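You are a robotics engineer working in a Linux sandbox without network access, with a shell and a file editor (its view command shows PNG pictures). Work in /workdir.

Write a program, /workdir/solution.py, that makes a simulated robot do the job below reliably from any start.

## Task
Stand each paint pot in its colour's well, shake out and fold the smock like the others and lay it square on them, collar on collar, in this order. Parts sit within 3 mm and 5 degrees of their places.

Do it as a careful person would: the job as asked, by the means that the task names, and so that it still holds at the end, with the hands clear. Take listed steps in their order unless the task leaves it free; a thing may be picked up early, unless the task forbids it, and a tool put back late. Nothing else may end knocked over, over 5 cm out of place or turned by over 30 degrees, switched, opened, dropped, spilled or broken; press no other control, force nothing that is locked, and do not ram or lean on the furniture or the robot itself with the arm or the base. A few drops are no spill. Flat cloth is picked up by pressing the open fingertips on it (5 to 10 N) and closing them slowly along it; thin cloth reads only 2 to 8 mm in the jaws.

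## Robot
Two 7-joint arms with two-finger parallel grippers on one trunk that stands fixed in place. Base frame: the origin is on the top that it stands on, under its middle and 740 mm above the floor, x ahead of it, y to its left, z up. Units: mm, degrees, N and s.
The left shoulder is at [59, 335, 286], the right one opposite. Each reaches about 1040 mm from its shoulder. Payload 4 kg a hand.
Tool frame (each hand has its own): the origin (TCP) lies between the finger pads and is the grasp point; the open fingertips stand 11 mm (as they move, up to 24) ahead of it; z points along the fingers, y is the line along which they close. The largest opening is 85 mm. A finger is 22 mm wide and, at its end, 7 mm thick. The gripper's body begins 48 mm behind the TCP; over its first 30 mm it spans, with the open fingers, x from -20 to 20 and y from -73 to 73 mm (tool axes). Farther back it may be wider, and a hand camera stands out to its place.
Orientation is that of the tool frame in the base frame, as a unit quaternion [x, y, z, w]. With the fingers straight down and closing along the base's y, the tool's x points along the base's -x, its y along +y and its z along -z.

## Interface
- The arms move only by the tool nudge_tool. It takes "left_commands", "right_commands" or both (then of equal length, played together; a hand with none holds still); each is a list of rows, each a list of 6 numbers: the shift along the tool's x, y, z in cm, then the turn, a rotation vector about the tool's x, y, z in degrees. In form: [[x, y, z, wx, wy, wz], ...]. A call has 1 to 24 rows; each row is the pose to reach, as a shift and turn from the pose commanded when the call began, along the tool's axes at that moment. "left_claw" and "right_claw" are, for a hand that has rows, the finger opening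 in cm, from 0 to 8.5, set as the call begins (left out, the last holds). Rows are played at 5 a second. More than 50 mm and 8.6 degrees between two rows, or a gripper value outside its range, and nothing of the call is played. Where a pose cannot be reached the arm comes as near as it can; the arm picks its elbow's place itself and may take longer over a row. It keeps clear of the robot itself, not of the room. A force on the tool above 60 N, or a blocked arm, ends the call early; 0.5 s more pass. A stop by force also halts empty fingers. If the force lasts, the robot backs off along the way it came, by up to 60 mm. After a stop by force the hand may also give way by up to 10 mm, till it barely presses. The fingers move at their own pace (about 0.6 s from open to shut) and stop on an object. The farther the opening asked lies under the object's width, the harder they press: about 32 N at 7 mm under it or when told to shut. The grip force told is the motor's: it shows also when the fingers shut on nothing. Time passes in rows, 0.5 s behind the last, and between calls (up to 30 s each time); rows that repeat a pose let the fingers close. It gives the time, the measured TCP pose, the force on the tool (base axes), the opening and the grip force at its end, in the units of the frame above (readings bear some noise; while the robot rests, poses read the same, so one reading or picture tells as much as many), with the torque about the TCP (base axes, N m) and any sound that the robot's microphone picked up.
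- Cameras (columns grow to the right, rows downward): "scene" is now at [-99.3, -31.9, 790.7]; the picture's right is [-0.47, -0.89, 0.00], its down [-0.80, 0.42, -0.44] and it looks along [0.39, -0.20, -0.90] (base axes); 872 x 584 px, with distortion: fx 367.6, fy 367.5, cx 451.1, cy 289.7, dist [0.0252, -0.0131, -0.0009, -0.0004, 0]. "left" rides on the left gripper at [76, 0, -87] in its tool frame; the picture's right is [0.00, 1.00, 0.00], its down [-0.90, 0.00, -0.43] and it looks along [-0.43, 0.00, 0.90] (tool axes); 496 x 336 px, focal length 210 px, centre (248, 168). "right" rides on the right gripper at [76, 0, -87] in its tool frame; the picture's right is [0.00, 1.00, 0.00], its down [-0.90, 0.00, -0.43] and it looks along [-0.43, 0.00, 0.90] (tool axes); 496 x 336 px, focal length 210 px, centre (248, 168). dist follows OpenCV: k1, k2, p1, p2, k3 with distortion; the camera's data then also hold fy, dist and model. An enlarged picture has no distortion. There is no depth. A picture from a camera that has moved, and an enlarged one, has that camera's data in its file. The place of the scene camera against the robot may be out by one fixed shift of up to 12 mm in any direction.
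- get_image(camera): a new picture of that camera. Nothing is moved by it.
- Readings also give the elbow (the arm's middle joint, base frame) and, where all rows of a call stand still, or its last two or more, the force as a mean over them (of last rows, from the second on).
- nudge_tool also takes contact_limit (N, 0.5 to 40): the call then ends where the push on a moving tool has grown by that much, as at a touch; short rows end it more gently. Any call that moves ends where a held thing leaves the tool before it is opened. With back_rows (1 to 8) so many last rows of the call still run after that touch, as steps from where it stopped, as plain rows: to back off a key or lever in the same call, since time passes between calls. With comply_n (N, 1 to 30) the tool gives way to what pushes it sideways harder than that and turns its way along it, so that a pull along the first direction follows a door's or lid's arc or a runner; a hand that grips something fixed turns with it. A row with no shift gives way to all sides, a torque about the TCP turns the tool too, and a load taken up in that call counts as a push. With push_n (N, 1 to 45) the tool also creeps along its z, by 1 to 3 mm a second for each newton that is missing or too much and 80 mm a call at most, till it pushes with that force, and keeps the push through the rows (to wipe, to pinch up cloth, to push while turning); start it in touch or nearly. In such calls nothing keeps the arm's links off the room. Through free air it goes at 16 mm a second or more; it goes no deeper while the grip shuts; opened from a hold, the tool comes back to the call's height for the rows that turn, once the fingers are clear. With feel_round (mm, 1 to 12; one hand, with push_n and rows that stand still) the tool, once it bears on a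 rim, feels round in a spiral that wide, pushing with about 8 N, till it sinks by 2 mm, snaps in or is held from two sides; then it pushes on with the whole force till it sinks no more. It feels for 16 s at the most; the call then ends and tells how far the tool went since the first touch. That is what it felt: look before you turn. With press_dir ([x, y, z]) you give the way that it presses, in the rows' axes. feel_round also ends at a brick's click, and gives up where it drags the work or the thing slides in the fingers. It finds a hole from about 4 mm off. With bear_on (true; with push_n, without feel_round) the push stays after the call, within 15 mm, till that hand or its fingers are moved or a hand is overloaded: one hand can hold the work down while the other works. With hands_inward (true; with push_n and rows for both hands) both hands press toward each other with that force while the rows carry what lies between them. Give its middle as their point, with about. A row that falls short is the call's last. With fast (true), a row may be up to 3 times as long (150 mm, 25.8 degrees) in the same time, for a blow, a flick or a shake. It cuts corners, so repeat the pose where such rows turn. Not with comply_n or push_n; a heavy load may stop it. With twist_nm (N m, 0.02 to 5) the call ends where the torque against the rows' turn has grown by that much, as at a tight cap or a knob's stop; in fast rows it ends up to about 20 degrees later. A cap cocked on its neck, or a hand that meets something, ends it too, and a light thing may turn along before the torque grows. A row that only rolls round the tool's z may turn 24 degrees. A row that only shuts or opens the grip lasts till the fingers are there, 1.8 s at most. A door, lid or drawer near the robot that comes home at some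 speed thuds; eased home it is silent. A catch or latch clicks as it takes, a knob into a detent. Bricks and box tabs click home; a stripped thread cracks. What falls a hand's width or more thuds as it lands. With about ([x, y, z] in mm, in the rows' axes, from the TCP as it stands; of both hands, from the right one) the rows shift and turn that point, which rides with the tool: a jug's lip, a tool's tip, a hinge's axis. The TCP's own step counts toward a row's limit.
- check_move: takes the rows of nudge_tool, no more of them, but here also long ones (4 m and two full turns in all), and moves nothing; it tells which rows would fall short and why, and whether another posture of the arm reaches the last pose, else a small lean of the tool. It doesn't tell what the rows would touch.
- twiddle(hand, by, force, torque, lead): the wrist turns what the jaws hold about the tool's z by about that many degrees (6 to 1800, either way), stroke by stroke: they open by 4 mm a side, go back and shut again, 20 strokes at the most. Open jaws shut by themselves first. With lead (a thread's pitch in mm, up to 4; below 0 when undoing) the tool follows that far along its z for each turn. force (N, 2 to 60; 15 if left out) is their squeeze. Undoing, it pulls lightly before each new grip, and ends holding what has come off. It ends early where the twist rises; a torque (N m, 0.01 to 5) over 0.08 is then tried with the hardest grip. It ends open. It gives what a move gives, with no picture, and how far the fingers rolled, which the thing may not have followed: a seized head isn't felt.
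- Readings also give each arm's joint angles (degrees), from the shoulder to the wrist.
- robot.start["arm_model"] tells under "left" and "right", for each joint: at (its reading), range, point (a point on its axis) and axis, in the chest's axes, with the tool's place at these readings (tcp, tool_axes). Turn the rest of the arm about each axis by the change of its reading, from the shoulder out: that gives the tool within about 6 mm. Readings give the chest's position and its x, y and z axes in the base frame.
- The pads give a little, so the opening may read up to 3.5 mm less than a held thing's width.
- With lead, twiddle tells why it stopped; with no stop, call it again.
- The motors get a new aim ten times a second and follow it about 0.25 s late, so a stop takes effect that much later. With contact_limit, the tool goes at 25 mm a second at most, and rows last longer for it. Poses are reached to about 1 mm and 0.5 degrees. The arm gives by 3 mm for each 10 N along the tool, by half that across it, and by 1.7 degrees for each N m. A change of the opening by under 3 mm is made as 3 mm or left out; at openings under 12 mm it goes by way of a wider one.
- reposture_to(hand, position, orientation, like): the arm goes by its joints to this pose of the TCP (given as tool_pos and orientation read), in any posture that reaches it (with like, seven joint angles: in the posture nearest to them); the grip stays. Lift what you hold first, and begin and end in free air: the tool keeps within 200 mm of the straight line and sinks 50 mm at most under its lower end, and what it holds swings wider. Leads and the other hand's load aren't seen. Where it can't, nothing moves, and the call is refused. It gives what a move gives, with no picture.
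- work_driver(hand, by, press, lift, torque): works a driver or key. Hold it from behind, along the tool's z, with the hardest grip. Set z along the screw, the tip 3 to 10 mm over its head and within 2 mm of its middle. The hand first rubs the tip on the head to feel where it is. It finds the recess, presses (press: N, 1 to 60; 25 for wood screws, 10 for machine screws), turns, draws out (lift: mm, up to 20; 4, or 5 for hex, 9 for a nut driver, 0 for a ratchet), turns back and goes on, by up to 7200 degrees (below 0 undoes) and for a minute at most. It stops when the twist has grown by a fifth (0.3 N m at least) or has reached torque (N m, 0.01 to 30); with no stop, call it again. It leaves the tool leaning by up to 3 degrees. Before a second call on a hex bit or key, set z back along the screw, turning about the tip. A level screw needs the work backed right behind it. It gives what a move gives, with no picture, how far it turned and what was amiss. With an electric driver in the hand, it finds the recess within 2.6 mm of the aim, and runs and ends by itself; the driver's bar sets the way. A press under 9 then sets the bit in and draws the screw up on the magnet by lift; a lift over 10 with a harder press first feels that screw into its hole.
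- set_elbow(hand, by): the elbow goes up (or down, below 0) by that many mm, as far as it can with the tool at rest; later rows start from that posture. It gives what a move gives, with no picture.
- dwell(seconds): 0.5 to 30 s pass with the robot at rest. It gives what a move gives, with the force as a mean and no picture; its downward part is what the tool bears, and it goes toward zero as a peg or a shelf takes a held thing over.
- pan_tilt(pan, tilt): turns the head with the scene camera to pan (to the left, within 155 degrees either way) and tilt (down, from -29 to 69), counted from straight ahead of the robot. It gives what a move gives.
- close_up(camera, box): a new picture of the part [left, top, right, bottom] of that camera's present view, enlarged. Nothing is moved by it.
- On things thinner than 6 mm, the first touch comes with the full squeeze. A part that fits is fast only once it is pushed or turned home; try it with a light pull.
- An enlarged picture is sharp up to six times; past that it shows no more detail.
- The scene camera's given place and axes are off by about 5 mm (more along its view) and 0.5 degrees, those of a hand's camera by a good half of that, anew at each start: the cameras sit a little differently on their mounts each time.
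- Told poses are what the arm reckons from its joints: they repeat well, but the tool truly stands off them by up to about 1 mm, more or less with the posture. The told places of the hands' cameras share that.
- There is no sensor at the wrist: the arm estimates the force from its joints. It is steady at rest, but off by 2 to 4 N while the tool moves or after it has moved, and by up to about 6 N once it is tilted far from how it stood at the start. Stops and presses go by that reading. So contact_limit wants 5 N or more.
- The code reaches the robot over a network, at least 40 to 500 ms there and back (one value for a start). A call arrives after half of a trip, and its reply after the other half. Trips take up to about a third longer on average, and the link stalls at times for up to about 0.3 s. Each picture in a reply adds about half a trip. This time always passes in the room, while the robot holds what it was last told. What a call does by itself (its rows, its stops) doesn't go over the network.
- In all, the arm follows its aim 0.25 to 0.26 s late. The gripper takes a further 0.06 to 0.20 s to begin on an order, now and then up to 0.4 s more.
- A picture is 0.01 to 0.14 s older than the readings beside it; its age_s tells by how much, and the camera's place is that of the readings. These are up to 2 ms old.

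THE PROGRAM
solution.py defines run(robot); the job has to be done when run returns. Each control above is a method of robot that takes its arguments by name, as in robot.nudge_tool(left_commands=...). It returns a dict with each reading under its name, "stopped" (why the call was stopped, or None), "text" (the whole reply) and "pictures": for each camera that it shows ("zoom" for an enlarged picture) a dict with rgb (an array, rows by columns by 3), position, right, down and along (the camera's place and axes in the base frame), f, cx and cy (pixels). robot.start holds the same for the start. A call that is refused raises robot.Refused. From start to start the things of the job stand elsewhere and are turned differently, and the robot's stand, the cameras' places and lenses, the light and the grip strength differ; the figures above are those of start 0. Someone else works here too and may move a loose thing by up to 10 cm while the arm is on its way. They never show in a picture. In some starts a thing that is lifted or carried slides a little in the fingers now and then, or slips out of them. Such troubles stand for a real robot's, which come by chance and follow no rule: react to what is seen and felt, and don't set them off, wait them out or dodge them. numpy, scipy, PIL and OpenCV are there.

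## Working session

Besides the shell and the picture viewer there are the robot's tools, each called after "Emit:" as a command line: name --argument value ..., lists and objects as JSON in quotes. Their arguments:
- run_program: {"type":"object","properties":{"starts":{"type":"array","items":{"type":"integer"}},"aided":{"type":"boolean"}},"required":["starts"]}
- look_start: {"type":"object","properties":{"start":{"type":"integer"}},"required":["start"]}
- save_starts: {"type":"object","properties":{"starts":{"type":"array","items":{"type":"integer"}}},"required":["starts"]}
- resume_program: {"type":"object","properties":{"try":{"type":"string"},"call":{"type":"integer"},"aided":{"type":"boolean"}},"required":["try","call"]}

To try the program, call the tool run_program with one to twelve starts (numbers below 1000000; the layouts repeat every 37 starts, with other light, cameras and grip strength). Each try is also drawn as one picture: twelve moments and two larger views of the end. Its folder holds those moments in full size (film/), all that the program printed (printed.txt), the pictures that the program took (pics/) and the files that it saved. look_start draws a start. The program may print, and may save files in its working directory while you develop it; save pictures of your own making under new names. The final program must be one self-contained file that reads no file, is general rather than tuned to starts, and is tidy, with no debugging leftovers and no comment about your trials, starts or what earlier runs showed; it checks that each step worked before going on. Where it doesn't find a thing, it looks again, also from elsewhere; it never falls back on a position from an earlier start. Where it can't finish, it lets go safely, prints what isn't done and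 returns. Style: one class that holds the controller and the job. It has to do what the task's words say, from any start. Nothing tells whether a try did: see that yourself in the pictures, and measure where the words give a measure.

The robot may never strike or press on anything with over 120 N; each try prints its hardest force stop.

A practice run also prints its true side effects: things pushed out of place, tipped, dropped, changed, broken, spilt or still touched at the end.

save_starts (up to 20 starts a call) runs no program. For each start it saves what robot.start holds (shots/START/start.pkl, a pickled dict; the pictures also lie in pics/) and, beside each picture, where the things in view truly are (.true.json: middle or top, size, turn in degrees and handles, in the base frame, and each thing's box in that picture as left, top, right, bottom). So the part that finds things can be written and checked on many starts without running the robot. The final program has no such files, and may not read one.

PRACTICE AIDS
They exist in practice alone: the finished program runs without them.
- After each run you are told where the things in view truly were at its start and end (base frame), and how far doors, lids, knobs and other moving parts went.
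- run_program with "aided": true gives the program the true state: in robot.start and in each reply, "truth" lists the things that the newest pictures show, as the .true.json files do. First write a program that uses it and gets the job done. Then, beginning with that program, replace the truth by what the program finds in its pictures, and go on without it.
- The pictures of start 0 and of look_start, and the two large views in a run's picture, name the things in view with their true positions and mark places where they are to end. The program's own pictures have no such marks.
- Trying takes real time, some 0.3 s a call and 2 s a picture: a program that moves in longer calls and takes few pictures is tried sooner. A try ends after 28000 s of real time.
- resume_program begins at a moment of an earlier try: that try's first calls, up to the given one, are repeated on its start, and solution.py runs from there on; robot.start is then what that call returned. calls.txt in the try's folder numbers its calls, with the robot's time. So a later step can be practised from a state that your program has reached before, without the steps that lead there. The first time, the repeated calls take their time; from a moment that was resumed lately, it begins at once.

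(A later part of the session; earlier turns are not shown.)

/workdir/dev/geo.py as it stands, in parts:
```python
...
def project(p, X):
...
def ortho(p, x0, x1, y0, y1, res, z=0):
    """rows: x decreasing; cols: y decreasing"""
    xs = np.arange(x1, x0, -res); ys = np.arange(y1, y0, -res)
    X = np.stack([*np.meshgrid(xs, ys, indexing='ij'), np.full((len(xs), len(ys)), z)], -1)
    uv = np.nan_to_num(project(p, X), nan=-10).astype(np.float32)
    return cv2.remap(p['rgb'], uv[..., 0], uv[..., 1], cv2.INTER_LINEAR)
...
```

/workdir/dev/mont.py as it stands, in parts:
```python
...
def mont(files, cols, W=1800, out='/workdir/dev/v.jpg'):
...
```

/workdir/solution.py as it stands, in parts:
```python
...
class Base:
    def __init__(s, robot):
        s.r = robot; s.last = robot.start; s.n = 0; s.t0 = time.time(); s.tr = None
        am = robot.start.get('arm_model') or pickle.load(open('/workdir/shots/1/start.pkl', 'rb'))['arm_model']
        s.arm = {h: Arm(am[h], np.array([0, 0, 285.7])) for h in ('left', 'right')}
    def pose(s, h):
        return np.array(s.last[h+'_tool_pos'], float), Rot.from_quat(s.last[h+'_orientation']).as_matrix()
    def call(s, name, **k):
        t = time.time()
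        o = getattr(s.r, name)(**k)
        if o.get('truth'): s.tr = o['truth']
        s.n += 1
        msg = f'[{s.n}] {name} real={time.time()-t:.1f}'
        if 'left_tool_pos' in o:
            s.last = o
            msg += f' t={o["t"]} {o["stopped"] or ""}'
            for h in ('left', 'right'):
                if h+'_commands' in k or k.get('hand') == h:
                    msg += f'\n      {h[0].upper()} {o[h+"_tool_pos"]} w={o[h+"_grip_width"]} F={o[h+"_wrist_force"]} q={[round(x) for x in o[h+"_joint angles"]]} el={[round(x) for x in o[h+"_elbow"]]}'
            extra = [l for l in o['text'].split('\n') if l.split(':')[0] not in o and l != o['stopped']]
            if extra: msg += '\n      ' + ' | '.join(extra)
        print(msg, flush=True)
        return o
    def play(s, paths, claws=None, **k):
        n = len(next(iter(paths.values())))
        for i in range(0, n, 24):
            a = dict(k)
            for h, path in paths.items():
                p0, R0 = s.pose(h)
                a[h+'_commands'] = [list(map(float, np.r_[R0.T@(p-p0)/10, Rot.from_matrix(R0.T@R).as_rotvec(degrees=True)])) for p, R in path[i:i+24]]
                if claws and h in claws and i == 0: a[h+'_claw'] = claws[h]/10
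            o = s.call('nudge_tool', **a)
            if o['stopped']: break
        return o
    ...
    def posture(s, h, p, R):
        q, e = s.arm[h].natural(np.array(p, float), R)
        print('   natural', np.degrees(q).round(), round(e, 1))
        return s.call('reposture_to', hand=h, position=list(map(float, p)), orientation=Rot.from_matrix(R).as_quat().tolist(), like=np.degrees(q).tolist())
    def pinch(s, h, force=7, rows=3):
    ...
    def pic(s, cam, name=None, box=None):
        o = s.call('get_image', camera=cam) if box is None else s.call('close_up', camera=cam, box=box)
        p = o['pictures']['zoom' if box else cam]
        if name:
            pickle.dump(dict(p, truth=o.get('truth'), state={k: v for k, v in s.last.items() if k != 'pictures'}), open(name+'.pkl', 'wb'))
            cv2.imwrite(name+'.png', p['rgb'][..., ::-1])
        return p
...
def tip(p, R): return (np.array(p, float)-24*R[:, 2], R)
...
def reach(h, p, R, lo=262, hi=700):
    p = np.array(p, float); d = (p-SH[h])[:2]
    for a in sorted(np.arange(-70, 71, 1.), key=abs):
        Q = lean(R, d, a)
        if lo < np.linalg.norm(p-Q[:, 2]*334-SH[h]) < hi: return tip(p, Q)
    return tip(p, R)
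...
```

View /workdir/dev/v.jpg

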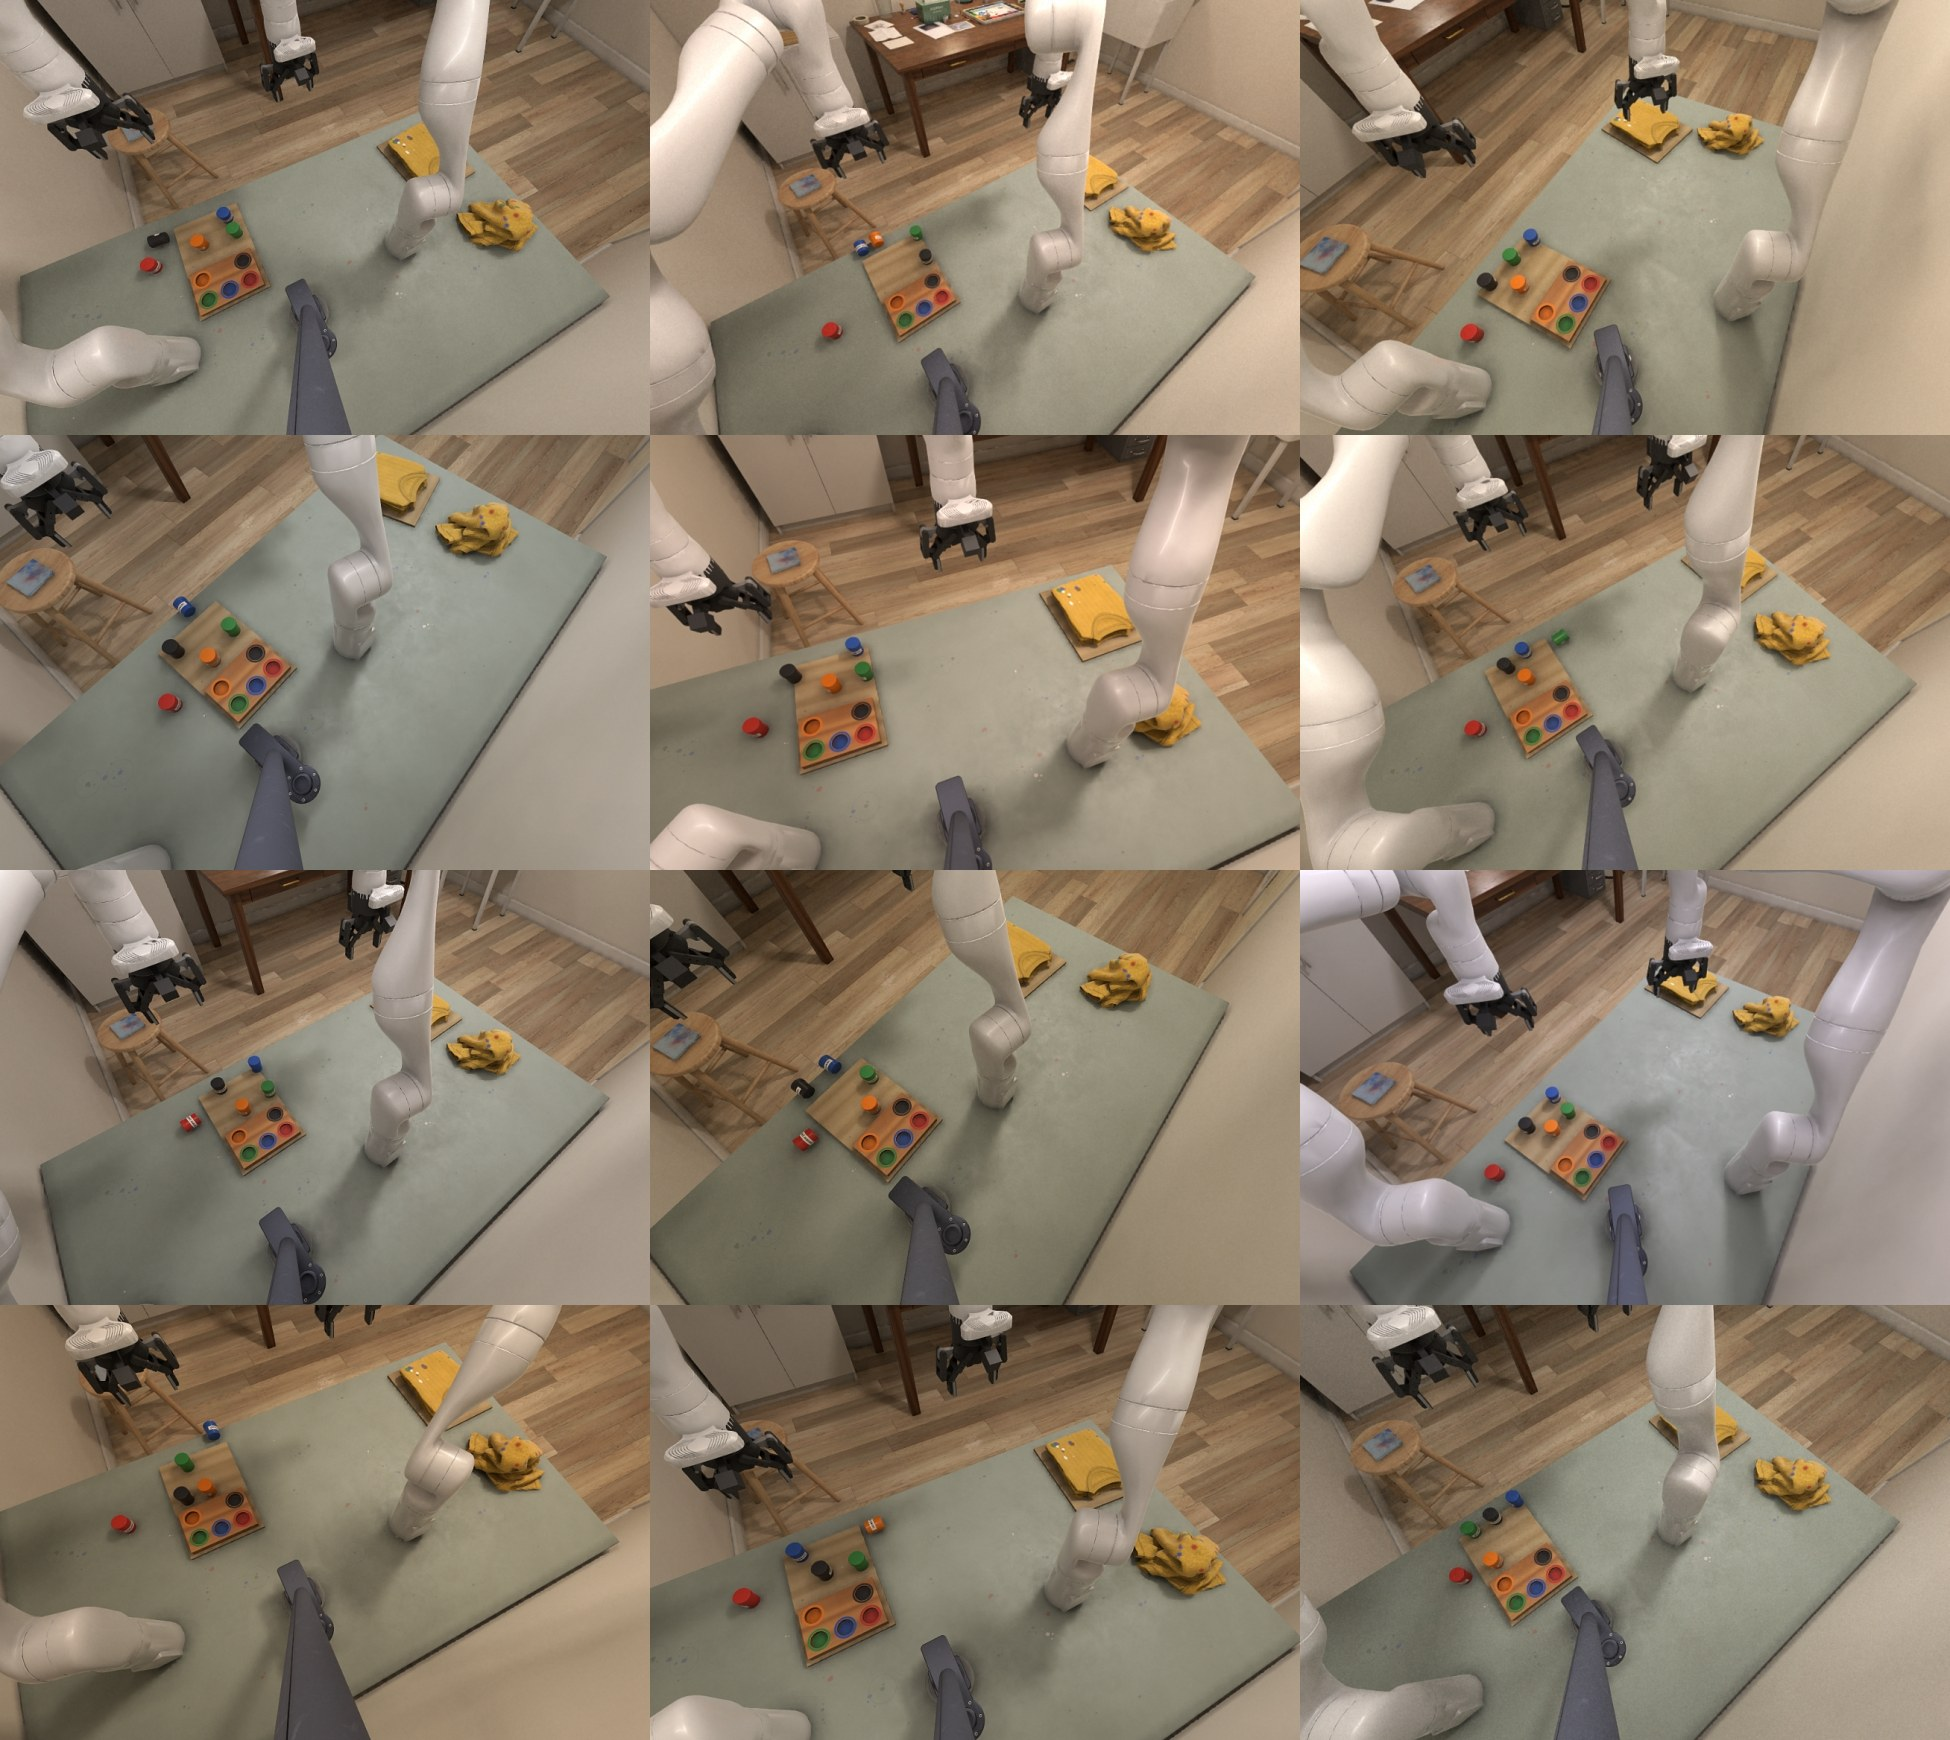

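```bash
cd /workdir; cat > dev/data.py <<'E'
import json,glob,pickle,numpy as np
def shot(n):
    s=pickle.load(open(f'/workdir/shots/{n}/start.pkl','rb')); T={}
    for f in glob.glob(f'/workdir/shots/{n}/pics/*.true.json'):
        for t in json.load(open(f))['things']: T.setdefault(t['name'],{})[tuple(t['centre'])]=t
    return s,{k:list(v.values()) for k,v in T.items()}
E
cat > dev/t.py <<'E'
import sys; sys.path.insert(0,'dev')
from geo import *; from data import *; from mont import mont
ims=[]
np.set_printoptions(precision=2,suppress=True,linewidth=200)
for n in range(37):
    s,T=shot(n); p=s['pictures']['scene']
    pb=T['pots board'][0]; a=np.radians(pb['yaw']-90); u=np.array([np.cos(a),np.sin(a)]); v=np.array([-u[1],u[0]]); c=np.array(pb['centre'][:2])
    g=np.array([[*(c+u*i+v*j),0] for i in range(-100,150,10) for j in range(-450,-200,10)])
    uv=project(p,g).astype(int); tab=np.median(p['rgb'][uv[:,1],uv[:,0]],0)
    if n%3==0: print(n,tab,tab/tab[1], [(t['tilt'],int(t['yaw']),*(np.array([u,v])@(np.array(t['centre'][:2])-c)).astype(int).tolist(),int(t['centre'][2])) for t in T['paint pot']])
    if n in (0,4,8,10,13,18,22,25,28,31,33,36):
        ims.append(np.ascontiguousarray(ortho(p,c[0]-180,c[0]+240,c[1]-180,c[1]+260,0.9,25)[...,::-1]))
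mont(ims,4,1950)
E
python dev/t.py
```

```text
0 [148. 148. 132.] [1.   1.   0.89] [(0, -69, 54, 174, 23), (0, -87, 106, -59, 32), (0, 100, 45, -68, 32), (88, 169, 127, 141, 19), (0, -162, 54, 33, 32)]
3 [148. 142. 123.] [1.04 1.   0.87] [(0, -176, 81, 179, 23), (0, -54, 110, -96, 32), (0, 154, 16, -46, 32), (0, -87, 137, 53, 32), (0, -101, 62, 34, 32)]
6 [166. 162. 140.] [1.02 1.   0.86] [(0, -180, 79, 179, 23), (0, 2, 108, -96, 32), (0, 94, 120, -23, 32), (0, 93, 130, 62, 32), (0, 29, 50, 30, 32)]
9 [170. 161. 140.] [1.06 1.   0.87] [(0, -162, -9, 184, 23), (0, -131, 140, -70, 32), (0, 175, 53, -83, 32), (0, 124, 110, 96, 32), (0, 150, 45, 0, 32)]
12 [155. 154. 135.] [1.01 1.   0.88] [(88, 10, 30, 143, 19), (0, -112, 120, -56, 32), (0, 100, 45, -68, 32), (0, 125, 112, 34, 32), (0, 150, 45, 0, 32)]
15 [117. 130. 120.] [0.9  1.   0.92] [(0, 57, 34, 184, 23), (0, -94, 103, 5, 32), (0, -28, 140, -69, 32), (88, 90, 196, 80, 19), (0, 150, 45, 0, 32)]
18 [157. 157. 145.] [1.   1.   0.92] [(89, 6, 74, 148, 18), (0, 104, 139, -98, 32), (0, -110, 31, -85, 32), (0, -117, 131, 30, 32), (0, 177, 19, 5, 32)]
21 [153. 144. 123.] [1.06 1.   0.85] [(0, -12, 19, 194, 23), (0, -81, 123, -10, 32), (0, -51, 44, -15, 32), (0, 171, 142, 68, 32), (0, -39, 109, -96, 32)]
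24 [161. 162. 160.] [0.99 1.   0.99] [(0, 132, 89, 178, 23), (0, -9, 119, -82, 32), (0, 145, 45, -67, 32), (0, 170, 111, 33, 32), (0, -165, 45, 0, 32)]
27 [146. 141. 115.] [1.04 1.   0.82] [(0, 36, -39, 140, 23), (0, 75, 112, -34, 32), (0, 100, 45, -68, 32), (88, -95, 188, 51, 19), (0, 150, 45, 0, 32)]
30 [148. 149. 129.] [0.99 1.   0.87] [(0, 35, -19, 151, 23), (0, 171, 123, -68, 32), (0, -133, 48, -80, 32), (0, 91, 132, 50, 32), (0, -7, 45, 39, 32)]
33 [142. 134. 118.] [1.06 1.   0.88] [(0, -120, -27, 222, 23), (0, 98, 140, -16, 32), (0, -95, 145, -71, 32), (89, 179, 148, 145, 19), (0, 150, 45, 0, 32)]
36 [133. 132. 115.] [1.01 1.   0.87] [(0, -21, 35, 208, 23), (88, -1, 138, -149, 18), (0, 69, 135, 73, 32), (0, 125, 149, -10, 32), (0, -122, 24, 38, 32)]
```

View /workdir/dev/v.jpg

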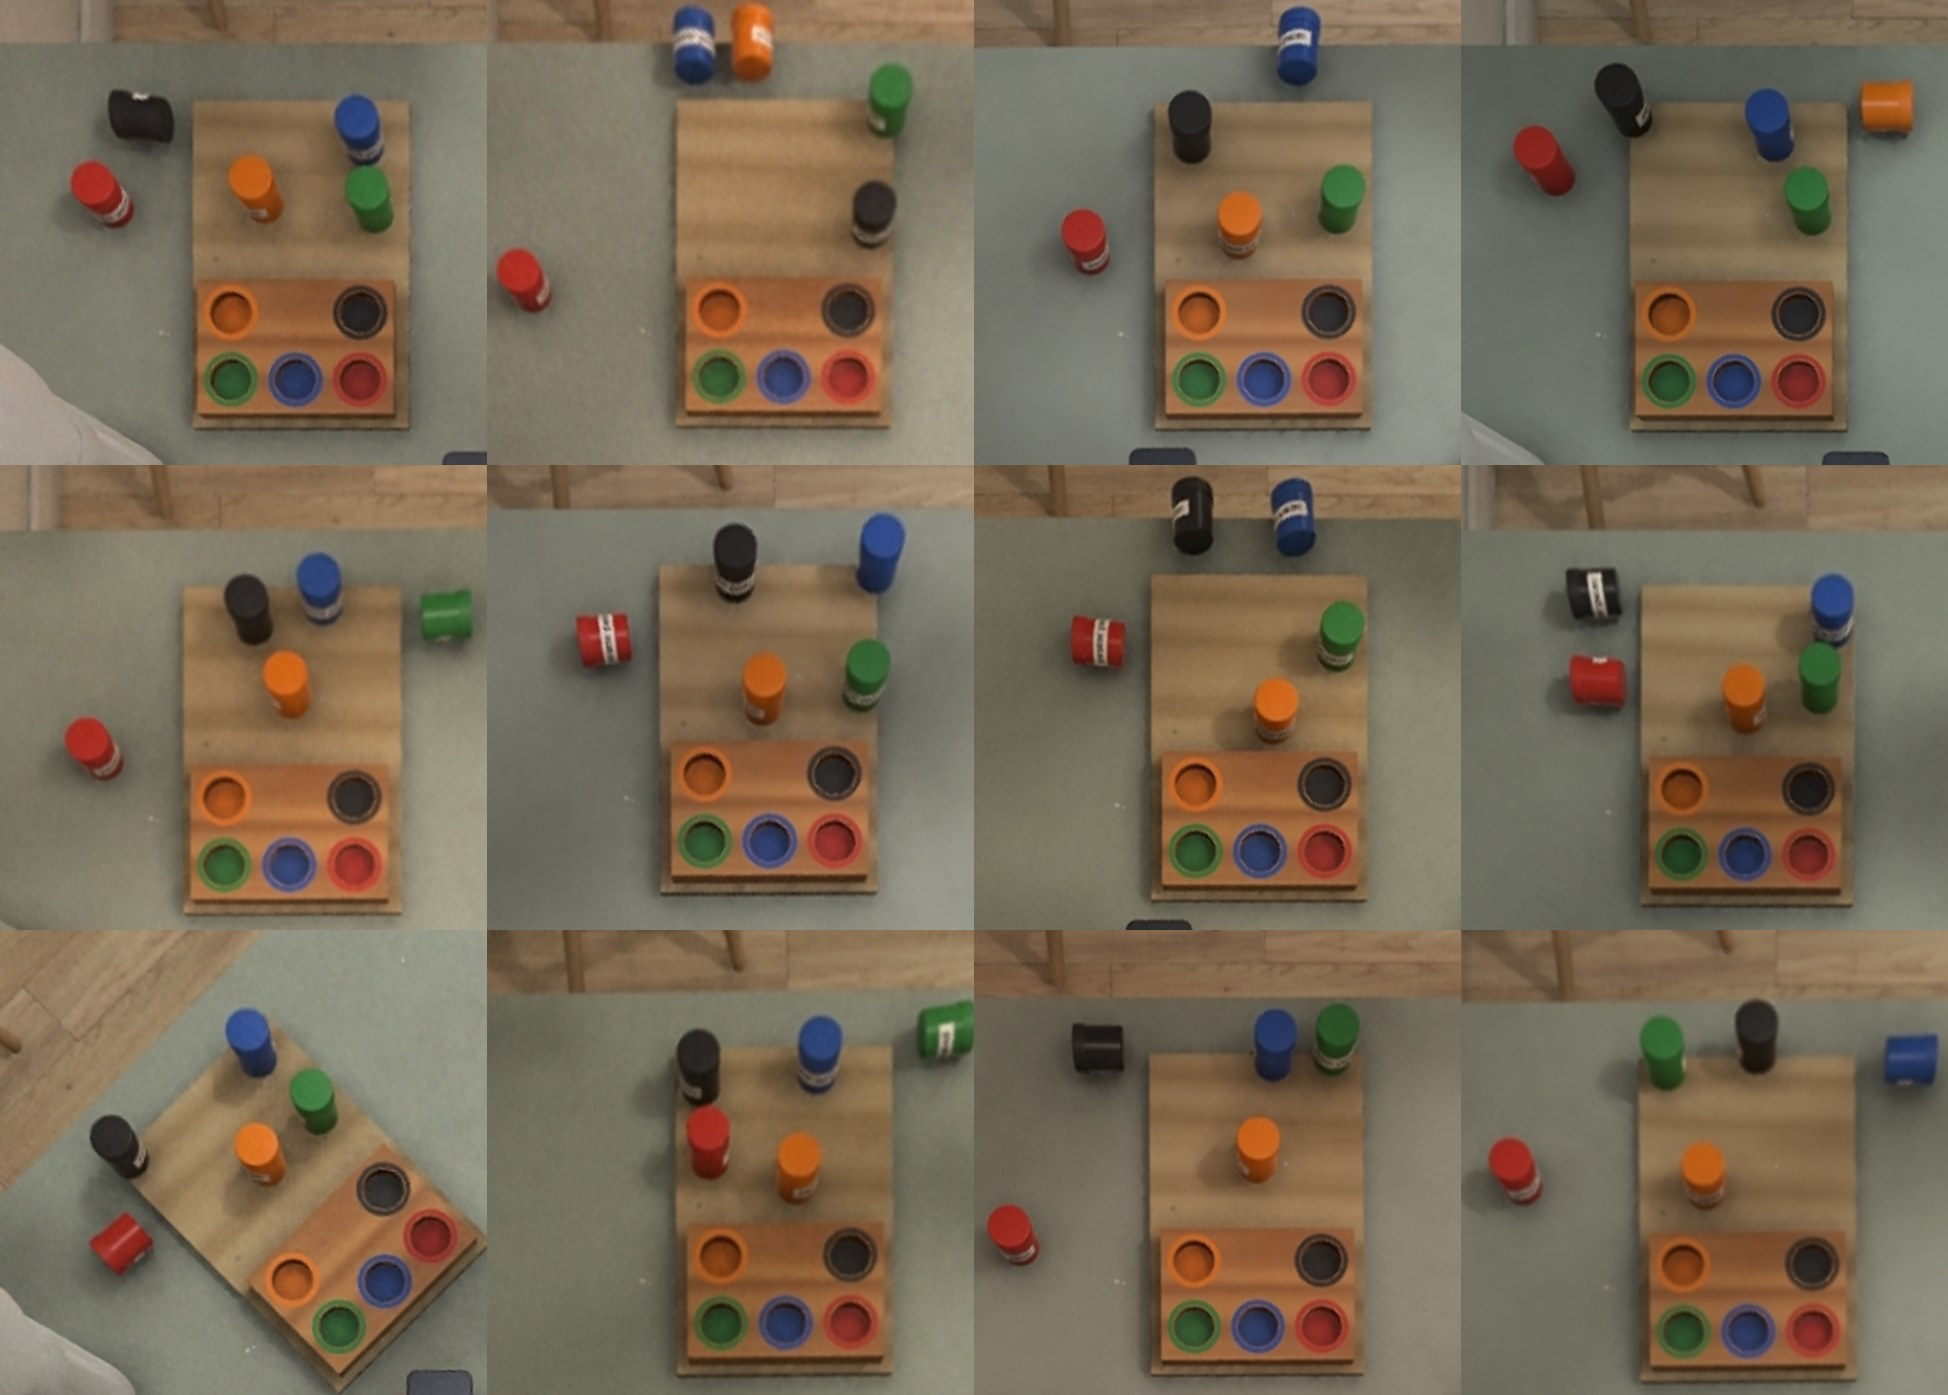

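```bash
mkdir -p /workdir/src; cd /workdir; cat > src/a_head.py <<'E'
"""Stand the paint pots in their wells, then shake out, fold and stack the smock.

Lengths are in mm and angles in degrees, in the robot's base frame. A hand pose is
[x, y, z, yaw, lean x, lean y]: the point of the shut fingertips, the heading of the
camera side with the fingers down, and the way the fingers then swing from the vertical.
"""
import itertools

import cv2
import numpy as np
from scipy.optimize import least_squares
from scipy.spatial.transform import Rotation

HANDS = ('left', 'right')
OTHER = {'left': 'right', 'right': 'left'}

# The robot
UPPER_ARM, FOREARM, WRIST_TO_TIP, TCP_TO_TIP = 421, 314, 334, 24
CAMERA_FROM_TIP = np.array([76., 0., -111.])
CLEAR_ROWS = 0.57   # share of a hand camera's rows that the fingers never cover

# The pots and their holder
COLOURS = ('red', 'orange', 'green', 'blue', 'black')
POT_RADIUS, POT_HEIGHT, RING_RADIUS, BOARD_TOP, HOLDER_TOP = 19, 45, 25, 9, 27


def heading(angle):
    return np.array([np.cos(np.radians(angle)), np.sin(np.radians(angle))])


def bearing(vector):
    return np.degrees(np.arctan2(vector[1], vector[0]))


def wrap(angle):
    return (angle + 180) % 360 - 180


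def across(vector):
    return np.array([-vector[1], vector[0]])


def norm(vector):
    return np.linalg.norm(vector, axis=-1)


def pose(point, z, yaw, lean=(0, 0)):
    return np.array([point[0], point[1], z, yaw, lean[0], lean[1]], float)


def swing(lean):
    return Rotation.from_rotvec([lean[1], -lean[0], 0], degrees=True).as_matrix()


def axes(p):
    """The tool's axes at a pose, as the columns of a matrix."""
    c, s = heading(p[3])
    return swing(p[4:]) @ np.array([[c, s, 0], [s, -c, 0], [0, 0, -1]])


def pose_of(tip, frame):
    """The pose with these tool axes and this fingertip point."""
    flat = norm(frame[:2, 2])
    lean = frame[:2, 2] / max(flat, 1e-9) * np.degrees(np.arctan2(flat, -frame[2, 2]))
    return pose(tip, tip[2], bearing(swing(lean).T @ frame[:, 0]), lean)


def lifted(points, z):
    points = np.asarray(points, float)
    return np.concatenate([points, np.full(points.shape[:-1] + (1,), float(z))], -1)


def project(picture, points):
    """Pixel places of points in space; far outside the picture for those it can't show."""
    rays = np.asarray(points, float) - picture['position']
    depth = np.maximum(rays @ picture['along'], 1e-3)
    x, y = rays @ picture['right'] / depth, rays @ picture['down'] / depth
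    r2 = np.minimum(x * x + y * y, 3)
    k1, k2, p1, p2, k3 = picture.get('dist', np.zeros(5))
    gain = 1 + k1 * r2 + k2 * r2 ** 2 + k3 * r2 ** 3
    x, y = np.clip(x, -5, 5), np.clip(y, -5, 5)
    x, y = x * gain + 2 * p1 * x * y + p2 * (r2 + 2 * x * x), y * gain + p1 * (r2 + 2 * y * y) + 2 * p2 * x * y
    return np.stack([picture['cx'] + picture['f'] * x, picture['cy'] + picture.get('fy', picture['f']) * y], -1)


def sample(picture, points):
    """Colours at a grid of points in space, with the table's colour as 1; NaN where unseen."""
    uv = project(picture, points).astype(np.float32)
    return cv2.remap(picture['tones'], uv[..., 0], uv[..., 1], cv2.INTER_LINEAR,
                     borderMode=cv2.BORDER_CONSTANT, borderValue=(np.nan,) * 3)


def grid(centre, reach, step):
    """A square grid of plane points; x grows with the row and y with the column."""
    line = np.arange(-reach, reach + step / 2, step)
    return np.stack(np.meshgrid(centre[0] + line, centre[1] + line, indexing='ij'), -1)


def coloured(tones, name):
    """Mask of the samples that have a material's colour."""
    r, g, b = np.moveaxis(tones, -1, 0)
    if name == 'red':
        return (g < 0.39 * r) & (b < 0.5 * r) & (r > 0.4)
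    if name == 'orange':
        return (g >= 0.39 * r) & (g < 0.66 * r) & (b < 0.32 * r) & (r > 0.5)
    if name == 'green':
        return (r < 0.68 * g) & (b < 0.72 * g) & (g > 0.25)
    if name == 'blue':
        return (r < 0.55 * b) & (g < 0.72 * b) & (b > 0.35)
    if name == 'black':
        return (r < 0.47) & (g < 0.42) & (b < 0.47) & (np.ptp(tones, axis=-1) < 0.14)
    if name == 'beech':
        return (g > 0.53 * r) & (g < 0.72 * r) & (b >= 0.32 * r) & (b < 0.58 * r) & (r > 0.7)
    if name == 'wood':
        return (g > 0.53 * r) & (g < 0.88 * r) & (b >= 0.32 * r) & (b < 0.78 * r)
    if name == 'cloth':
        return (g >= 0.62 * r) & (g < 0.95 * r) & (b < 0.42 * r) & (b < 0.52 * g) & (r > 0.3)
    return (abs(r - g) < 0.055 * g) & (abs(b - g) < 0.1 * g) & (g > 0.45)


def disc(radius):
    line = np.arange(-int(radius), int(radius) + 1)
    return (np.hypot(line[:, None], line) <= radius).astype(np.uint8)


def tidy(mask, close, opening):
    """Bridges gaps and drops specks of these radii (in cells)."""
    mask = cv2.morphologyEx(mask.astype(np.uint8), cv2.MORPH_CLOSE, disc(close))
    return cv2.morphologyEx(mask, cv2.MORPH_OPEN, disc(opening)) > 0


def blobs(mask):
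    """The connected parts of a mask, with their holes filled, the largest first."""
    outlines = cv2.findContours(mask.astype(np.uint8), cv2.RETR_EXTERNAL, cv2.CHAIN_APPROX_NONE)[0]
    outlines = sorted(outlines, key=cv2.contourArea, reverse=True)[:8]
    return [cv2.drawContours(np.zeros(mask.shape, np.uint8), [o], 0, 1, -1) > 0 for o in outlines]


def rim(mask):
    return mask & (cv2.erode(mask.astype(np.uint8), disc(1)) == 0)


def fit_circle(points):
    """Middle and radius of the circle through most of the points, and the share that lie on it."""
    start = [*np.median(points, 0), np.median(norm(points - np.median(points, 0)))]
    fit = least_squares(lambda c: norm(points - c[:2]) - c[2], start, loss='cauchy', f_scale=0.3)
    return fit.x[:2], fit.x[2], np.mean(abs(fit.fun) < 0.7)

E
cat > src/b_core.py <<'E'

class Job:
    """The controller and the job."""

    def __init__(self, robot):
        self.robot = robot
        self.state = robot.start
        chest = np.array(self.state['chest position'])
        models = self.state['arm_model']
        self.shoulder = {h: chest + [*models[h]['point'][0][:2], models[h]['point'][1][2]] for h in HANDS}
        self.handed = {h: np.sign(models[h]['axis'][0][2]) for h in HANDS}
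        self.table_colour = {}
        self.mount_error = {}
        self.forward = self.leftward = self.far = self.back = self.left = self.right = None
        self.wells, self.pots, self.seated = {}, {}, set()

    # ---------------------------------------------------------------- arms

    def call(self, control, **arguments):
        reply = getattr(self.robot, control)(**arguments)
        if 'left_tool_pos' in reply:
            self.state = reply
        return reply

    def where(self, hand):
        frame = Rotation.from_quat(self.state[hand + '_orientation']).as_matrix()
        return pose_of(np.array(self.state[hand + '_tool_pos']) + TCP_TO_TIP * frame[:, 2], frame)

    def width(self, hand):
        return self.state[hand + '_grip_width']

    def posture(self, hand, p):
        """Elbow, wrist and the wrist's bend and roll at a pose, with the elbow at its highest."""
        fingers = axes(p)[:, 2]
        wrist = p[:3] - WRIST_TO_TIP * fingers
        span = wrist - self.shoulder[hand]
        length = np.clip(norm(span), UPPER_ARM - FOREARM + 1, UPPER_ARM + FOREARM - 1)
        corner = np.arccos((UPPER_ARM ** 2 + length ** 2 - FOREARM ** 2) / (2 * UPPER_ARM * length))
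        rise = np.arctan2(span[2], norm(span[:2])) + corner
        elbow = self.shoulder[hand] + UPPER_ARM * np.r_[np.cos(rise) * heading(bearing(span)), np.sin(rise)]
        bend = np.degrees(np.arccos(np.clip(fingers @ (wrist - elbow) / norm(wrist - elbow), -1, 1)))
        return elbow, wrist, bend, wrap(p[3] - bearing(span))

    def in_reach(self, hand, p):
        elbow, wrist, bend, _ = self.posture(hand, p)
        span = wrist - self.shoulder[hand]
        return 268 < norm(span) < 705 and norm(span[:2]) > 170 and bend < 111

    def reachable(self, hand, p):
        """The pose, leaned toward or away from the shoulder by as little as brings it in reach."""
        outward = heading(bearing(p[:2] - self.shoulder[hand][:2]))
        frame = axes(p)
        for angle in sorted(range(-50, 86, 2), key=abs):
            leaned = pose_of(p[:3], swing(outward * angle) @ frame)
            if self.in_reach(hand, leaned):
                return leaned
        return p

    def between(self, hand, a, b, share):
        """A pose on the way from a to b; the wrist turns the way that stays inside its range."""
        roll = [self.posture(hand, p)[3] for p in (a, b)]
        swept = wrap((b[3] - roll[1]) - (a[3] - roll[0]))
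        step = b - a
        step[3] = roll[1] - roll[0] + swept
        return a + share * step

    def rows(self, ways, step, turn):
        """Poses of equal number for the hands, through their waypoints, in steps that the arm takes."""
        paths = {h: [self.where(h)] for h in ways}
        for leg in zip(*ways.values()):
            ends = {h: (paths[h][-1], self.reachable(h, p)) for h, p in zip(ways, leg)}
            count = 1
            while True:
                legs = {h: [self.reachable(h, self.between(h, a, b, (i + 1) / count)) for i in range(count)]
                        for h, (a, b) in ends.items()}
                excess = max(self.stride(a, b, step, turn) for h in ways
                             for a, b in zip([paths[h][-1]] + legs[h], legs[h]))
                if excess <= 1 or count > 60:
                    break
                count = max(count + 1, int(np.ceil(count * min(excess, 2 if count > 1 else 60))))
            for h in ways:
                paths[h] += legs[h]
        return {h: path[1:] for h, path in paths.items()}

    @staticmethod
    def stride(a, b, step, turn):
        first, second = axes(a), axes(b)
        shift = norm(b[:3] - a[:3] - TCP_TO_TIP * (second[:, 2] - first[:, 2]))
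        angle = np.degrees(np.arccos(np.clip((np.trace(first.T @ second) - 1) / 2, -1, 1)))
        return max(shift / step, angle / turn)

    def play(self, paths, claws=None, **options):
        """Plays poses as rows; returns why the robot stopped, if it did."""
        for first in range(0, len(next(iter(paths.values()))), 24):
            arguments = dict(options)
            for hand, path in paths.items():
                here = self.where(hand)
                frame = axes(here)
                arguments[hand + '_commands'] = [
                    [*(frame.T @ (p[:3] - here[:3] - TCP_TO_TIP * (axes(p)[:, 2] - frame[:, 2])) / 10).tolist(),
                     *Rotation.from_matrix(frame.T @ axes(p)).as_rotvec(degrees=True).tolist()]
                    for p in path[first:first + 24]]
                if claws and hand in claws:
                    arguments[hand + '_claw'] = claws[hand] / 10
            stopped = self.call('nudge_tool', **arguments)['stopped']
            if stopped:
                return stopped
        return None

    def move(self, ways, claws=None, step=45, turn=7.8, rest=0, **options):
        """Takes hands through waypoints; true if they arrive."""
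        ways = {h: [w] if isinstance(w, np.ndarray) else w for h, w in ways.items()}
        paths = {h: path + path[-1:] * rest for h, path in self.rows(ways, step, turn).items()}
        if self.play(paths, claws, **options):
            return False
        return all(self.stride(self.where(h), path[-1], 12, 4) < 1 for h, path in paths.items())

    def grip(self, claws, rows=1, **options):
        arguments = {h + '_commands': [[0] * 6] * rows for h in claws}
        arguments.update({h + '_claw': width / 10 for h, width in claws.items() if width is not None})
        return self.call('nudge_tool', **arguments, **options)

    def raise_elbow(self, hand):
        """Brings back an elbow that has drifted to the side, where it could meet a wall."""
        if norm(self.posture(hand, self.where(hand))[0] - self.state[hand + '_elbow']) > 90:
            try:
                self.call('set_elbow', hand=hand, by=250)
            except self.robot.Refused:
                pass

    def travel(self, hand, goal, claw=None, height=130):
        """Takes one hand to a pose, over the things on the table."""
        here = self.where(hand)
        way = [goal]
        if norm(goal[:2] - here[:2]) > 15 or abs(wrap(goal[3] - here[3])) > 15:
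            way = [pose(p, height, p[3], p[4:]) for p in (here, goal) if p[2] < height - 5] + way
        self.raise_elbow(hand)
        return self.move({hand: way}, None if claw is None else {hand: claw})

    def rest_pose(self, hand):
        """Where a hand waits: ahead of its shoulder, clear of the wall and of the pots."""
        middle = np.mean(list(self.wells.values()), 0) @ self.leftward
        base = self.shoulder[hand][:2]
        side = min(middle + 400, self.left - 150) if hand == 'left' else middle - 400
        offset = np.clip(side - base @ self.leftward, -330, 330)
        point = base + offset * self.leftward + np.sqrt(470 ** 2 - offset ** 2) * self.forward
        return pose(point, 290, bearing(point - base))

    def park(self, hand):
        goal = self.rest_pose(hand)
        if norm(self.where(hand)[:3] - goal[:3]) > 20:
            self.travel(hand, goal, 85)

    def unwind(self, hand):
        """Goes by the joints to the rest pose, with the elbow up and the wrist in mid range."""
        goal = self.rest_pose(hand)
        elbow, wrist, bend, _ = self.posture(hand, goal)
        slope = np.degrees(np.arccos((elbow - self.shoulder[hand])[2] / UPPER_ARM))
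        joints = [self.handed[hand] * goal[3], slope, 0, 180 - bend - slope, 0, bend, 0]
        try:
            self.call('reposture_to', hand=hand, position=(goal[:3] + [0, 0, TCP_TO_TIP]).tolist(),
                      orientation=Rotation.from_matrix(axes(goal)).as_quat().tolist(), like=list(map(float, joints)))
        except self.robot.Refused:
            self.travel(hand, goal)

    # ---------------------------------------------------------------- cameras

    def camera_pose(self, hand, point, height, yaw, pitch=0):
        """The pose that puts a hand's camera at this height over a point."""
        p = pose(point, height, yaw, heading(yaw) * pitch)
        for _ in range(3):
            p[:3] = np.r_[point, height] - axes(p) @ CAMERA_FROM_TIP
            p = self.reachable(hand, p)
        return p

    def corrected(self, picture, error):
        """A hand camera's picture with the error of its mount (shift, turn; camera axes) taken out."""
        frame = np.array([picture[k] for k in ('right', 'down', 'along')]).T
        right, down, along = (frame @ Rotation.from_rotvec(error[3:], degrees=True).as_matrix()).T
        return dict(picture, position=picture['position'] + frame @ error[:3], right=right, down=down, along=along)

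    def prepared(self, camera, picture, whole):
        """Adds a picture's colours as shares of the table's, which takes out the light and the cast."""
        rgb = cv2.GaussianBlur(picture['rgb'].astype(np.float32), (0, 0), 0.7)
        if whole:
            points = grid((200, -100), 900, 15)
            bare = norm(points - [150, 0]) < 450 if self.far is None else self.on_table(points, 20)
            seen = sample(dict(picture, tones=rgb), lifted(points, 0))[bare]
            r, g, b = seen.T
            seen = seen[(r < 1.14 * g) & (r > 0.75 * g) & (b > 0.68 * g) & (b < 1.1 * g) & (g > 70)]
            if len(seen) > 60 or camera not in self.table_colour:
                self.table_colour[camera] = np.median(seen if len(seen) else rgb.reshape(-1, 3), 0)
        picture = dict(picture, tones=rgb / self.table_colour[camera])
        return self.corrected(picture, self.mount_error[camera]) if camera in self.mount_error else picture

    def look(self, camera):
        picture = self.prepared(camera, self.call('get_image', camera=camera)['pictures'][camera], True)
        if camera != 'scene':
            picture['tones'][int(CLEAR_ROWS * len(picture['tones'])):] = np.nan
        return picture

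    def enlarge(self, camera, picture, point, reach):
        """A close-up of what lies within reach of a point that the picture shows."""
        corners = project(picture, lifted(grid(point, reach, 2 * reach), point[2])).reshape(-1, 2)
        size = picture['tones'].shape[1::-1]
        low = np.clip(corners.min(0), 0, np.subtract(size, 24))
        box = [*low, *np.clip(corners.max(0), low + 24, size)]
        reply = self.call('close_up', camera=camera, box=[int(x) for x in box])
        return self.prepared(camera, reply['pictures']['zoom'], False)

    # ---------------------------------------------------------------- the table

    def on_table(self, points, margin=0):
        ahead, aside = points @ self.forward, points @ self.leftward
        return ((ahead > self.back + margin) & (ahead < self.far - margin)
                & (aside > self.right + margin) & (aside < self.left - margin))

    def spot(self, ahead, aside):
        """The plane point with these coordinates along the table's axes."""
        return ahead * self.forward + aside * self.leftward

    def find_table(self, picture):
        """Finds the table's axes and edges; true if it has the size of a table."""
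        points = grid((200, -150), 1200, 4)
        tones = sample(picture, lifted(points, 0))
        top = blobs(tidy(coloured(tones, 'table'), 2, 4))[0]
        inside = cv2.erode(np.isfinite(tones[..., 0]).astype(np.uint8), disc(4)) > 0
        border = points[rim(top) & inside]
        best = 0
        for angle in np.arange(-60, 60, 0.25):
            ahead = border @ heading(angle)
            counts, steps = np.histogram(ahead, np.arange(250, 1000, 3))
            counts = np.convolve(counts, [1, 2, 1], 'same')
            if counts.max() > best:
                best, self.forward, self.far = counts.max(), heading(angle), steps[counts.argmax()] + 3.5
        self.leftward = across(self.forward)
        self.back = np.percentile(points[top] @ self.forward, 0.3)
        self.right, self.left = np.percentile(points[top] @ self.leftward, [0.2, 99.8])
        return self.far - self.back > 500 and self.left - self.right > 900

E
cat > src/c_pots.py <<'E'
    # ---------------------------------------------------------------- finding pots and wells

    def find_wells(self, picture, around=(300, 0), reach=600):
        """The middle of each coloured well that the picture shows in the beech holder."""
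        points = grid(around, reach, 2)
        tones = sample(picture, lifted(points, HOLDER_TOP))
        beech = coloured(tones, 'beech') & self.on_table(points)
        near = cv2.filter2D(beech.astype(np.float32), -1, disc(45) / disc(45).sum())
        holder = norm(points - points.reshape(-1, 2)[near.argmax()]) < 130
        inner = np.pad(disc(12), 4).astype(np.float32)
        outer = disc(16) - np.pad(disc(13), 3).astype(np.float32)
        surround = cv2.filter2D(beech.astype(np.float32), -1, outer / outer.sum())
        wells = {}
        for colour in COLOURS:
            mask = tidy(coloured(tones, colour), 2, 1).astype(np.float32)
            score = (cv2.filter2D(mask, -1, inner / inner.sum() - outer / outer.sum()) + surround) * holder
            if score.max() > 0.85:
                wells[colour] = points.reshape(-1, 2)[score.argmax()]
        return wells

    def find_pots(self, picture):
        """The rough middle of each pot that the picture shows outside its well."""
        middle = np.mean(list(self.wells.values()), 0)
        points = grid(middle, 700, 2.5)
        tones = sample(picture, lifted(points, 28))
        free = self.on_table(points, -45) & (norm(points - [-40, 0]) > 165)
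        for well in self.wells.values():
            free &= norm(points - well) > RING_RADIUS + 7
        pots = {}
        for colour in COLOURS:
            found = [points[b] for b in blobs(tidy(coloured(tones, colour) & free, 5, 3))]
            found = [p.mean(0) for p in found if 100 < len(p) < 620 and norm(p - p.mean(0)).max() < 52]
            if found:
                pots[colour] = min(found, key=lambda p: norm(p - self.pots.get(colour, middle)))
        return pots

E
cat > dev/build.py <<'E'
import sys, glob
src=''.join(open(f).read() for f in sorted(glob.glob('/workdir/src/*.py')))
open('/workdir/dev/job.py','w').write(src)
if len(sys.argv)>1:
    if sys.argv[1]=='final': open('/workdir/solution.py','w').write(src)
    else: open('/workdir/solution.py','w').write(src+'\n'+open('/workdir/dev/trace.py').read()+'\n'+open(sys.argv[1]).read())
E
cat > dev/t_scene.py <<'E'
import sys,time; sys.path.insert(0,'/workdir/dev')
from job import *; from data import shot
np.set_printoptions(precision=0,suppress=True,linewidth=200)
class R: pass
for n in range(37):
    s,T=shot(n); r=R(); r.start=s; j=Job(r); t=time.time()
    p=j.prepared('scene',s['pictures']['scene'],True); ok=j.find_table(p)
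    pb=T['pots board'][0]; c=np.array(pb['centre'][:2]); 
    j.wells=j.find_wells(p); pots=j.find_pots(p)
    tp=np.array([t['centre'][:2] for t in T['paint pot']])
    print(n,ok,round(bearing(j.forward)-(pb['yaw']-90),1),np.array([j.far-c@j.forward,j.back-c@j.forward,j.left-c@j.leftward,j.right-c@j.leftward]),
      'W',[np.array([(w-c)@j.forward,(w-c)@j.leftward]).astype(int).tolist() for w in j.wells.values()],'P',[int(norm(tp-q).min()) for q in pots.values()],round(time.time()-t,1))
E
python dev/build.py; python dev/t_scene.py
```

```text
0 True 0.0 [ 220. -602.  521. -927.] W [[-104, -65], [-44, 51], [-104, 51], [-102, -7], [-44, -65]] P [14, 17, 18, 23, 10] 0.3
1 True -0.2 [  199.  -607.   523. -1152.] W [[-117, -53], [-60, 60], [-118, 60], [-118, 2], [-59, -53]] P [6, 6, 3, 7, 8] 0.3
2 True -0.8 [ 223. -589.  588. -915.] W [[-101, -56], [-40, 58], [-100, 57], [-100, 0], [-43, -55]] P [16, 18, 18, 21, 18] 0.3
3 True 0.2 [ 192. -665.  698. -931.] W [[-124, -68], [-63, 45], [-63, 45], [-122, -12], [-66, -64]] P [16, 10, 11, 12, 10] 0.3
4 True 0.0 [ 218. -600.  657. -923.] W [[-102, -65], [-42, 49], [-42, -9], [-102, -9], [-44, -63]] P [15, 10, 25, 11, 22] 0.3
5 True 0.0 [ 214. -606.  455. -929.] W [[-108, -65], [-48, 51], [-110, 51], [-108, -7], [-50, -65]] P [11, 13, 13, 21, 12] 0.3
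6 True -0.2 [ 206. -602.  422. -933.] W [[-110, -73], [-53, 38], [-52, -15], [-109, -18], [-54, -73]] P [21, 21, 22, 27, 20] 0.3
7 True -0.2 [ 199. -612.  416. -917.] W [[-119, -55], [-60, 60], [-120, 60], [-120, 2], [-61, -55]] P [8, 4, 6, 7, 5] 0.3
8 True 0.0 [ 220. -602.  179. -937.] W [[-104, -59], [-44, 57], [-104, 57], [-102, -1], [-44, -59]] P [13, 19, 17, 3, 14] 0.3
9 True 0.2 [ 210. -594.  426. -919.] W [[-108, -62], [-47, 53], [-107, 51], [-108, -4], [-50, -60]] P [7, 8, 13, 17, 7] 0.3
10 False -0.2 [ 218. -603.  -27. -914.] W [[-105, -45], [-45, -45]] P [13, 21, 171] 0.3
11 True 0.2 [  211.  -651.    37. -1111.] W [[-110, -52], [-49, 63], [-51, 1], [-109, 5], [-52, -52]] P [18, 165, 12, 5] 0.3
12 True 0.0 [ 208. -602.  419. -913.] W [[-108, -59], [-48, 55], [-106, 55], [-108, -1], [-50, -59]] P [3, 9, 10, 17, 7] 0.3
13 True 0.5 [  199.  -880.   -35. -1408.] W [[-122, -57], [-61, 55], [-64, -60]] P [5, 12, 169] 0.3
14 True -0.8 [  211.  -605.   537. -1294.] W [[-109, -60], [-50, 54], [-108, 53], [-109, -4], [-51, -59]] P [3, 13, 5, 17, 14] 0.3
15 True 0.0 [  210.  -720.   685. -1111.] W [[-110, -57], [-52, 59], [-52, -1], [-110, -1], [-52, -55]] P [3, 8, 169, 15, 7] 0.3
16 True -1.0 [ 213. -586.  498. -901.] W [[-105, -52], [-47, 62], [-107, 61], [-106, 5], [-47, -51]] P [14, 13, 14, 18, 14] 0.3
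17 True -0.8 [  211.  -602.   504. -1342.] W [[-107, -66], [-48, 48], [-106, 47], [-107, -10], [-49, -65]] P [12, 13, 14, 15, 14] 0.3
18 True 0.0 [ 220. -598.  527. -921.] W [[-100, -53], [-42, 63], [-42, 3], [-100, 5], [-42, -53]] P [9, 20, 136, 21, 24] 0.3
19 True -0.2 [ 196. -599.  479. -899.] W [[-113, -55], [-56, 56], [-114, 58], [-114, 0], [-57, -53]] P [6, 2, 19, 4, 3] 0.3
20 True 0.0 [ 196. -614.  357. -923.] W [[-118, -61], [-60, 53], [-118, 55], [-118, -3], [-62, -61]] P [0, 4, 2, 16, 4] 0.3
21 True 0.5 [  222.  -650.   530. -1350.] W [[-100, -68], [-39, 45], [-99, 45], [-98, -12], [-42, -68]] P [20, 29, 28, 31, 24] 0.3
22 True 0.0 [ 208. -694.  155. -957.] W [[-110, -55], [-50, 59], [-50, 1], [-108, 1], [-52, -55]] P [4, 12, 142, 4, 5] 0.3
23 True 0.0 [ 196. -610.  561. -907.] W [[-118, -51], [-58, 65], [-118, 65], [-118, 7], [-60, -49]] P [10, 9, 9, 9, 11] 0.3
24 True 0.0 [  203.  -624.   508. -1511.] W [[-118, -57], [-57, 57], [-58, 55], [-115, 0], [-60, -55]] P [3, 3, 6, 9, 1] 0.3
25 True 0.0 [ 202. -602.  559. -897.] W [[-112, -53], [-54, 61], [-112, 61], [-112, 3], [-56, -53]] P [8, 6, 5, 10, 16] 0.3
26 True 0.5 [ 225. -601.  410. -916.] W [[-100, -48], [-39, 69], [-101, 67], [-99, 9], [-40, -48]] P [26, 24, 28, 32, 25] 0.3
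27 True 0.0 [  204.  -614.   575. -1165.] W [[-118, -63], [-58, 53], [-116, 53], [-116, -5], [-58, -61]] P [4, 5, 6, 9, 16] 0.3
28 True 0.0 [  199.  -710.   485. -1492.] W [[-115, -63], [-57, 50], [-115, 49], [-115, -7], [-57, -65]] P [12, 9, 12, 10, 7] 0.3
29 True -0.5 [ 233. -587.  545. -918.] W [[-93, -57], [-32, 60], [-92, 60], [-92, 0], [-31, -57]] P [27, 29, 31, 16, 25] 0.3
30 False 0.0 [ 220. -598.  -45. -917.] W [[-100, -53], [-42, -55]] P [24, 23] 0.3
31 True 0.8 [ 206. -620.  582. -940.] W [[-116, -65], [-55, 49], [-115, 50], [-116, -9], [-56, -64]] P [8, 9, 10, 17, 8] 0.3
32 True -0.8 [ 218. -588.  400. -917.] W [[-103, -62], [-42, 54], [-102, 53], [-103, -4], [-43, -61]] P [11, 4, 16, 23, 15] 0.3
33 True 0.0 [ 196. -606.  103. -905.] W [[-118, -53], [-60, 61], [-120, 61], [-118, 3], [-62, -51]] P [4, 5, 4, 21] 0.3
34 True 0.5 [ 214. -606.  495. -953.] W [[-104, -72], [-45, 41], [-105, 41], [-104, -16], [-46, -72]] P [19, 21, 24, 25, 25] 0.3
35 True 0.0 [  208.  -614.    13. -1155.] W [[-112, -47], [-112, -47], [-112, -47], [-112, -47], [-54, -47]] P [139, 14] 0.3
36 True 0.5 [ 195. -622.  521. -925.] W [[-122, -55], [-63, 59], [-64, 0], [-122, 0], [-64, -54]] P [9, 3, 5, 16, 6] 0.3
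```

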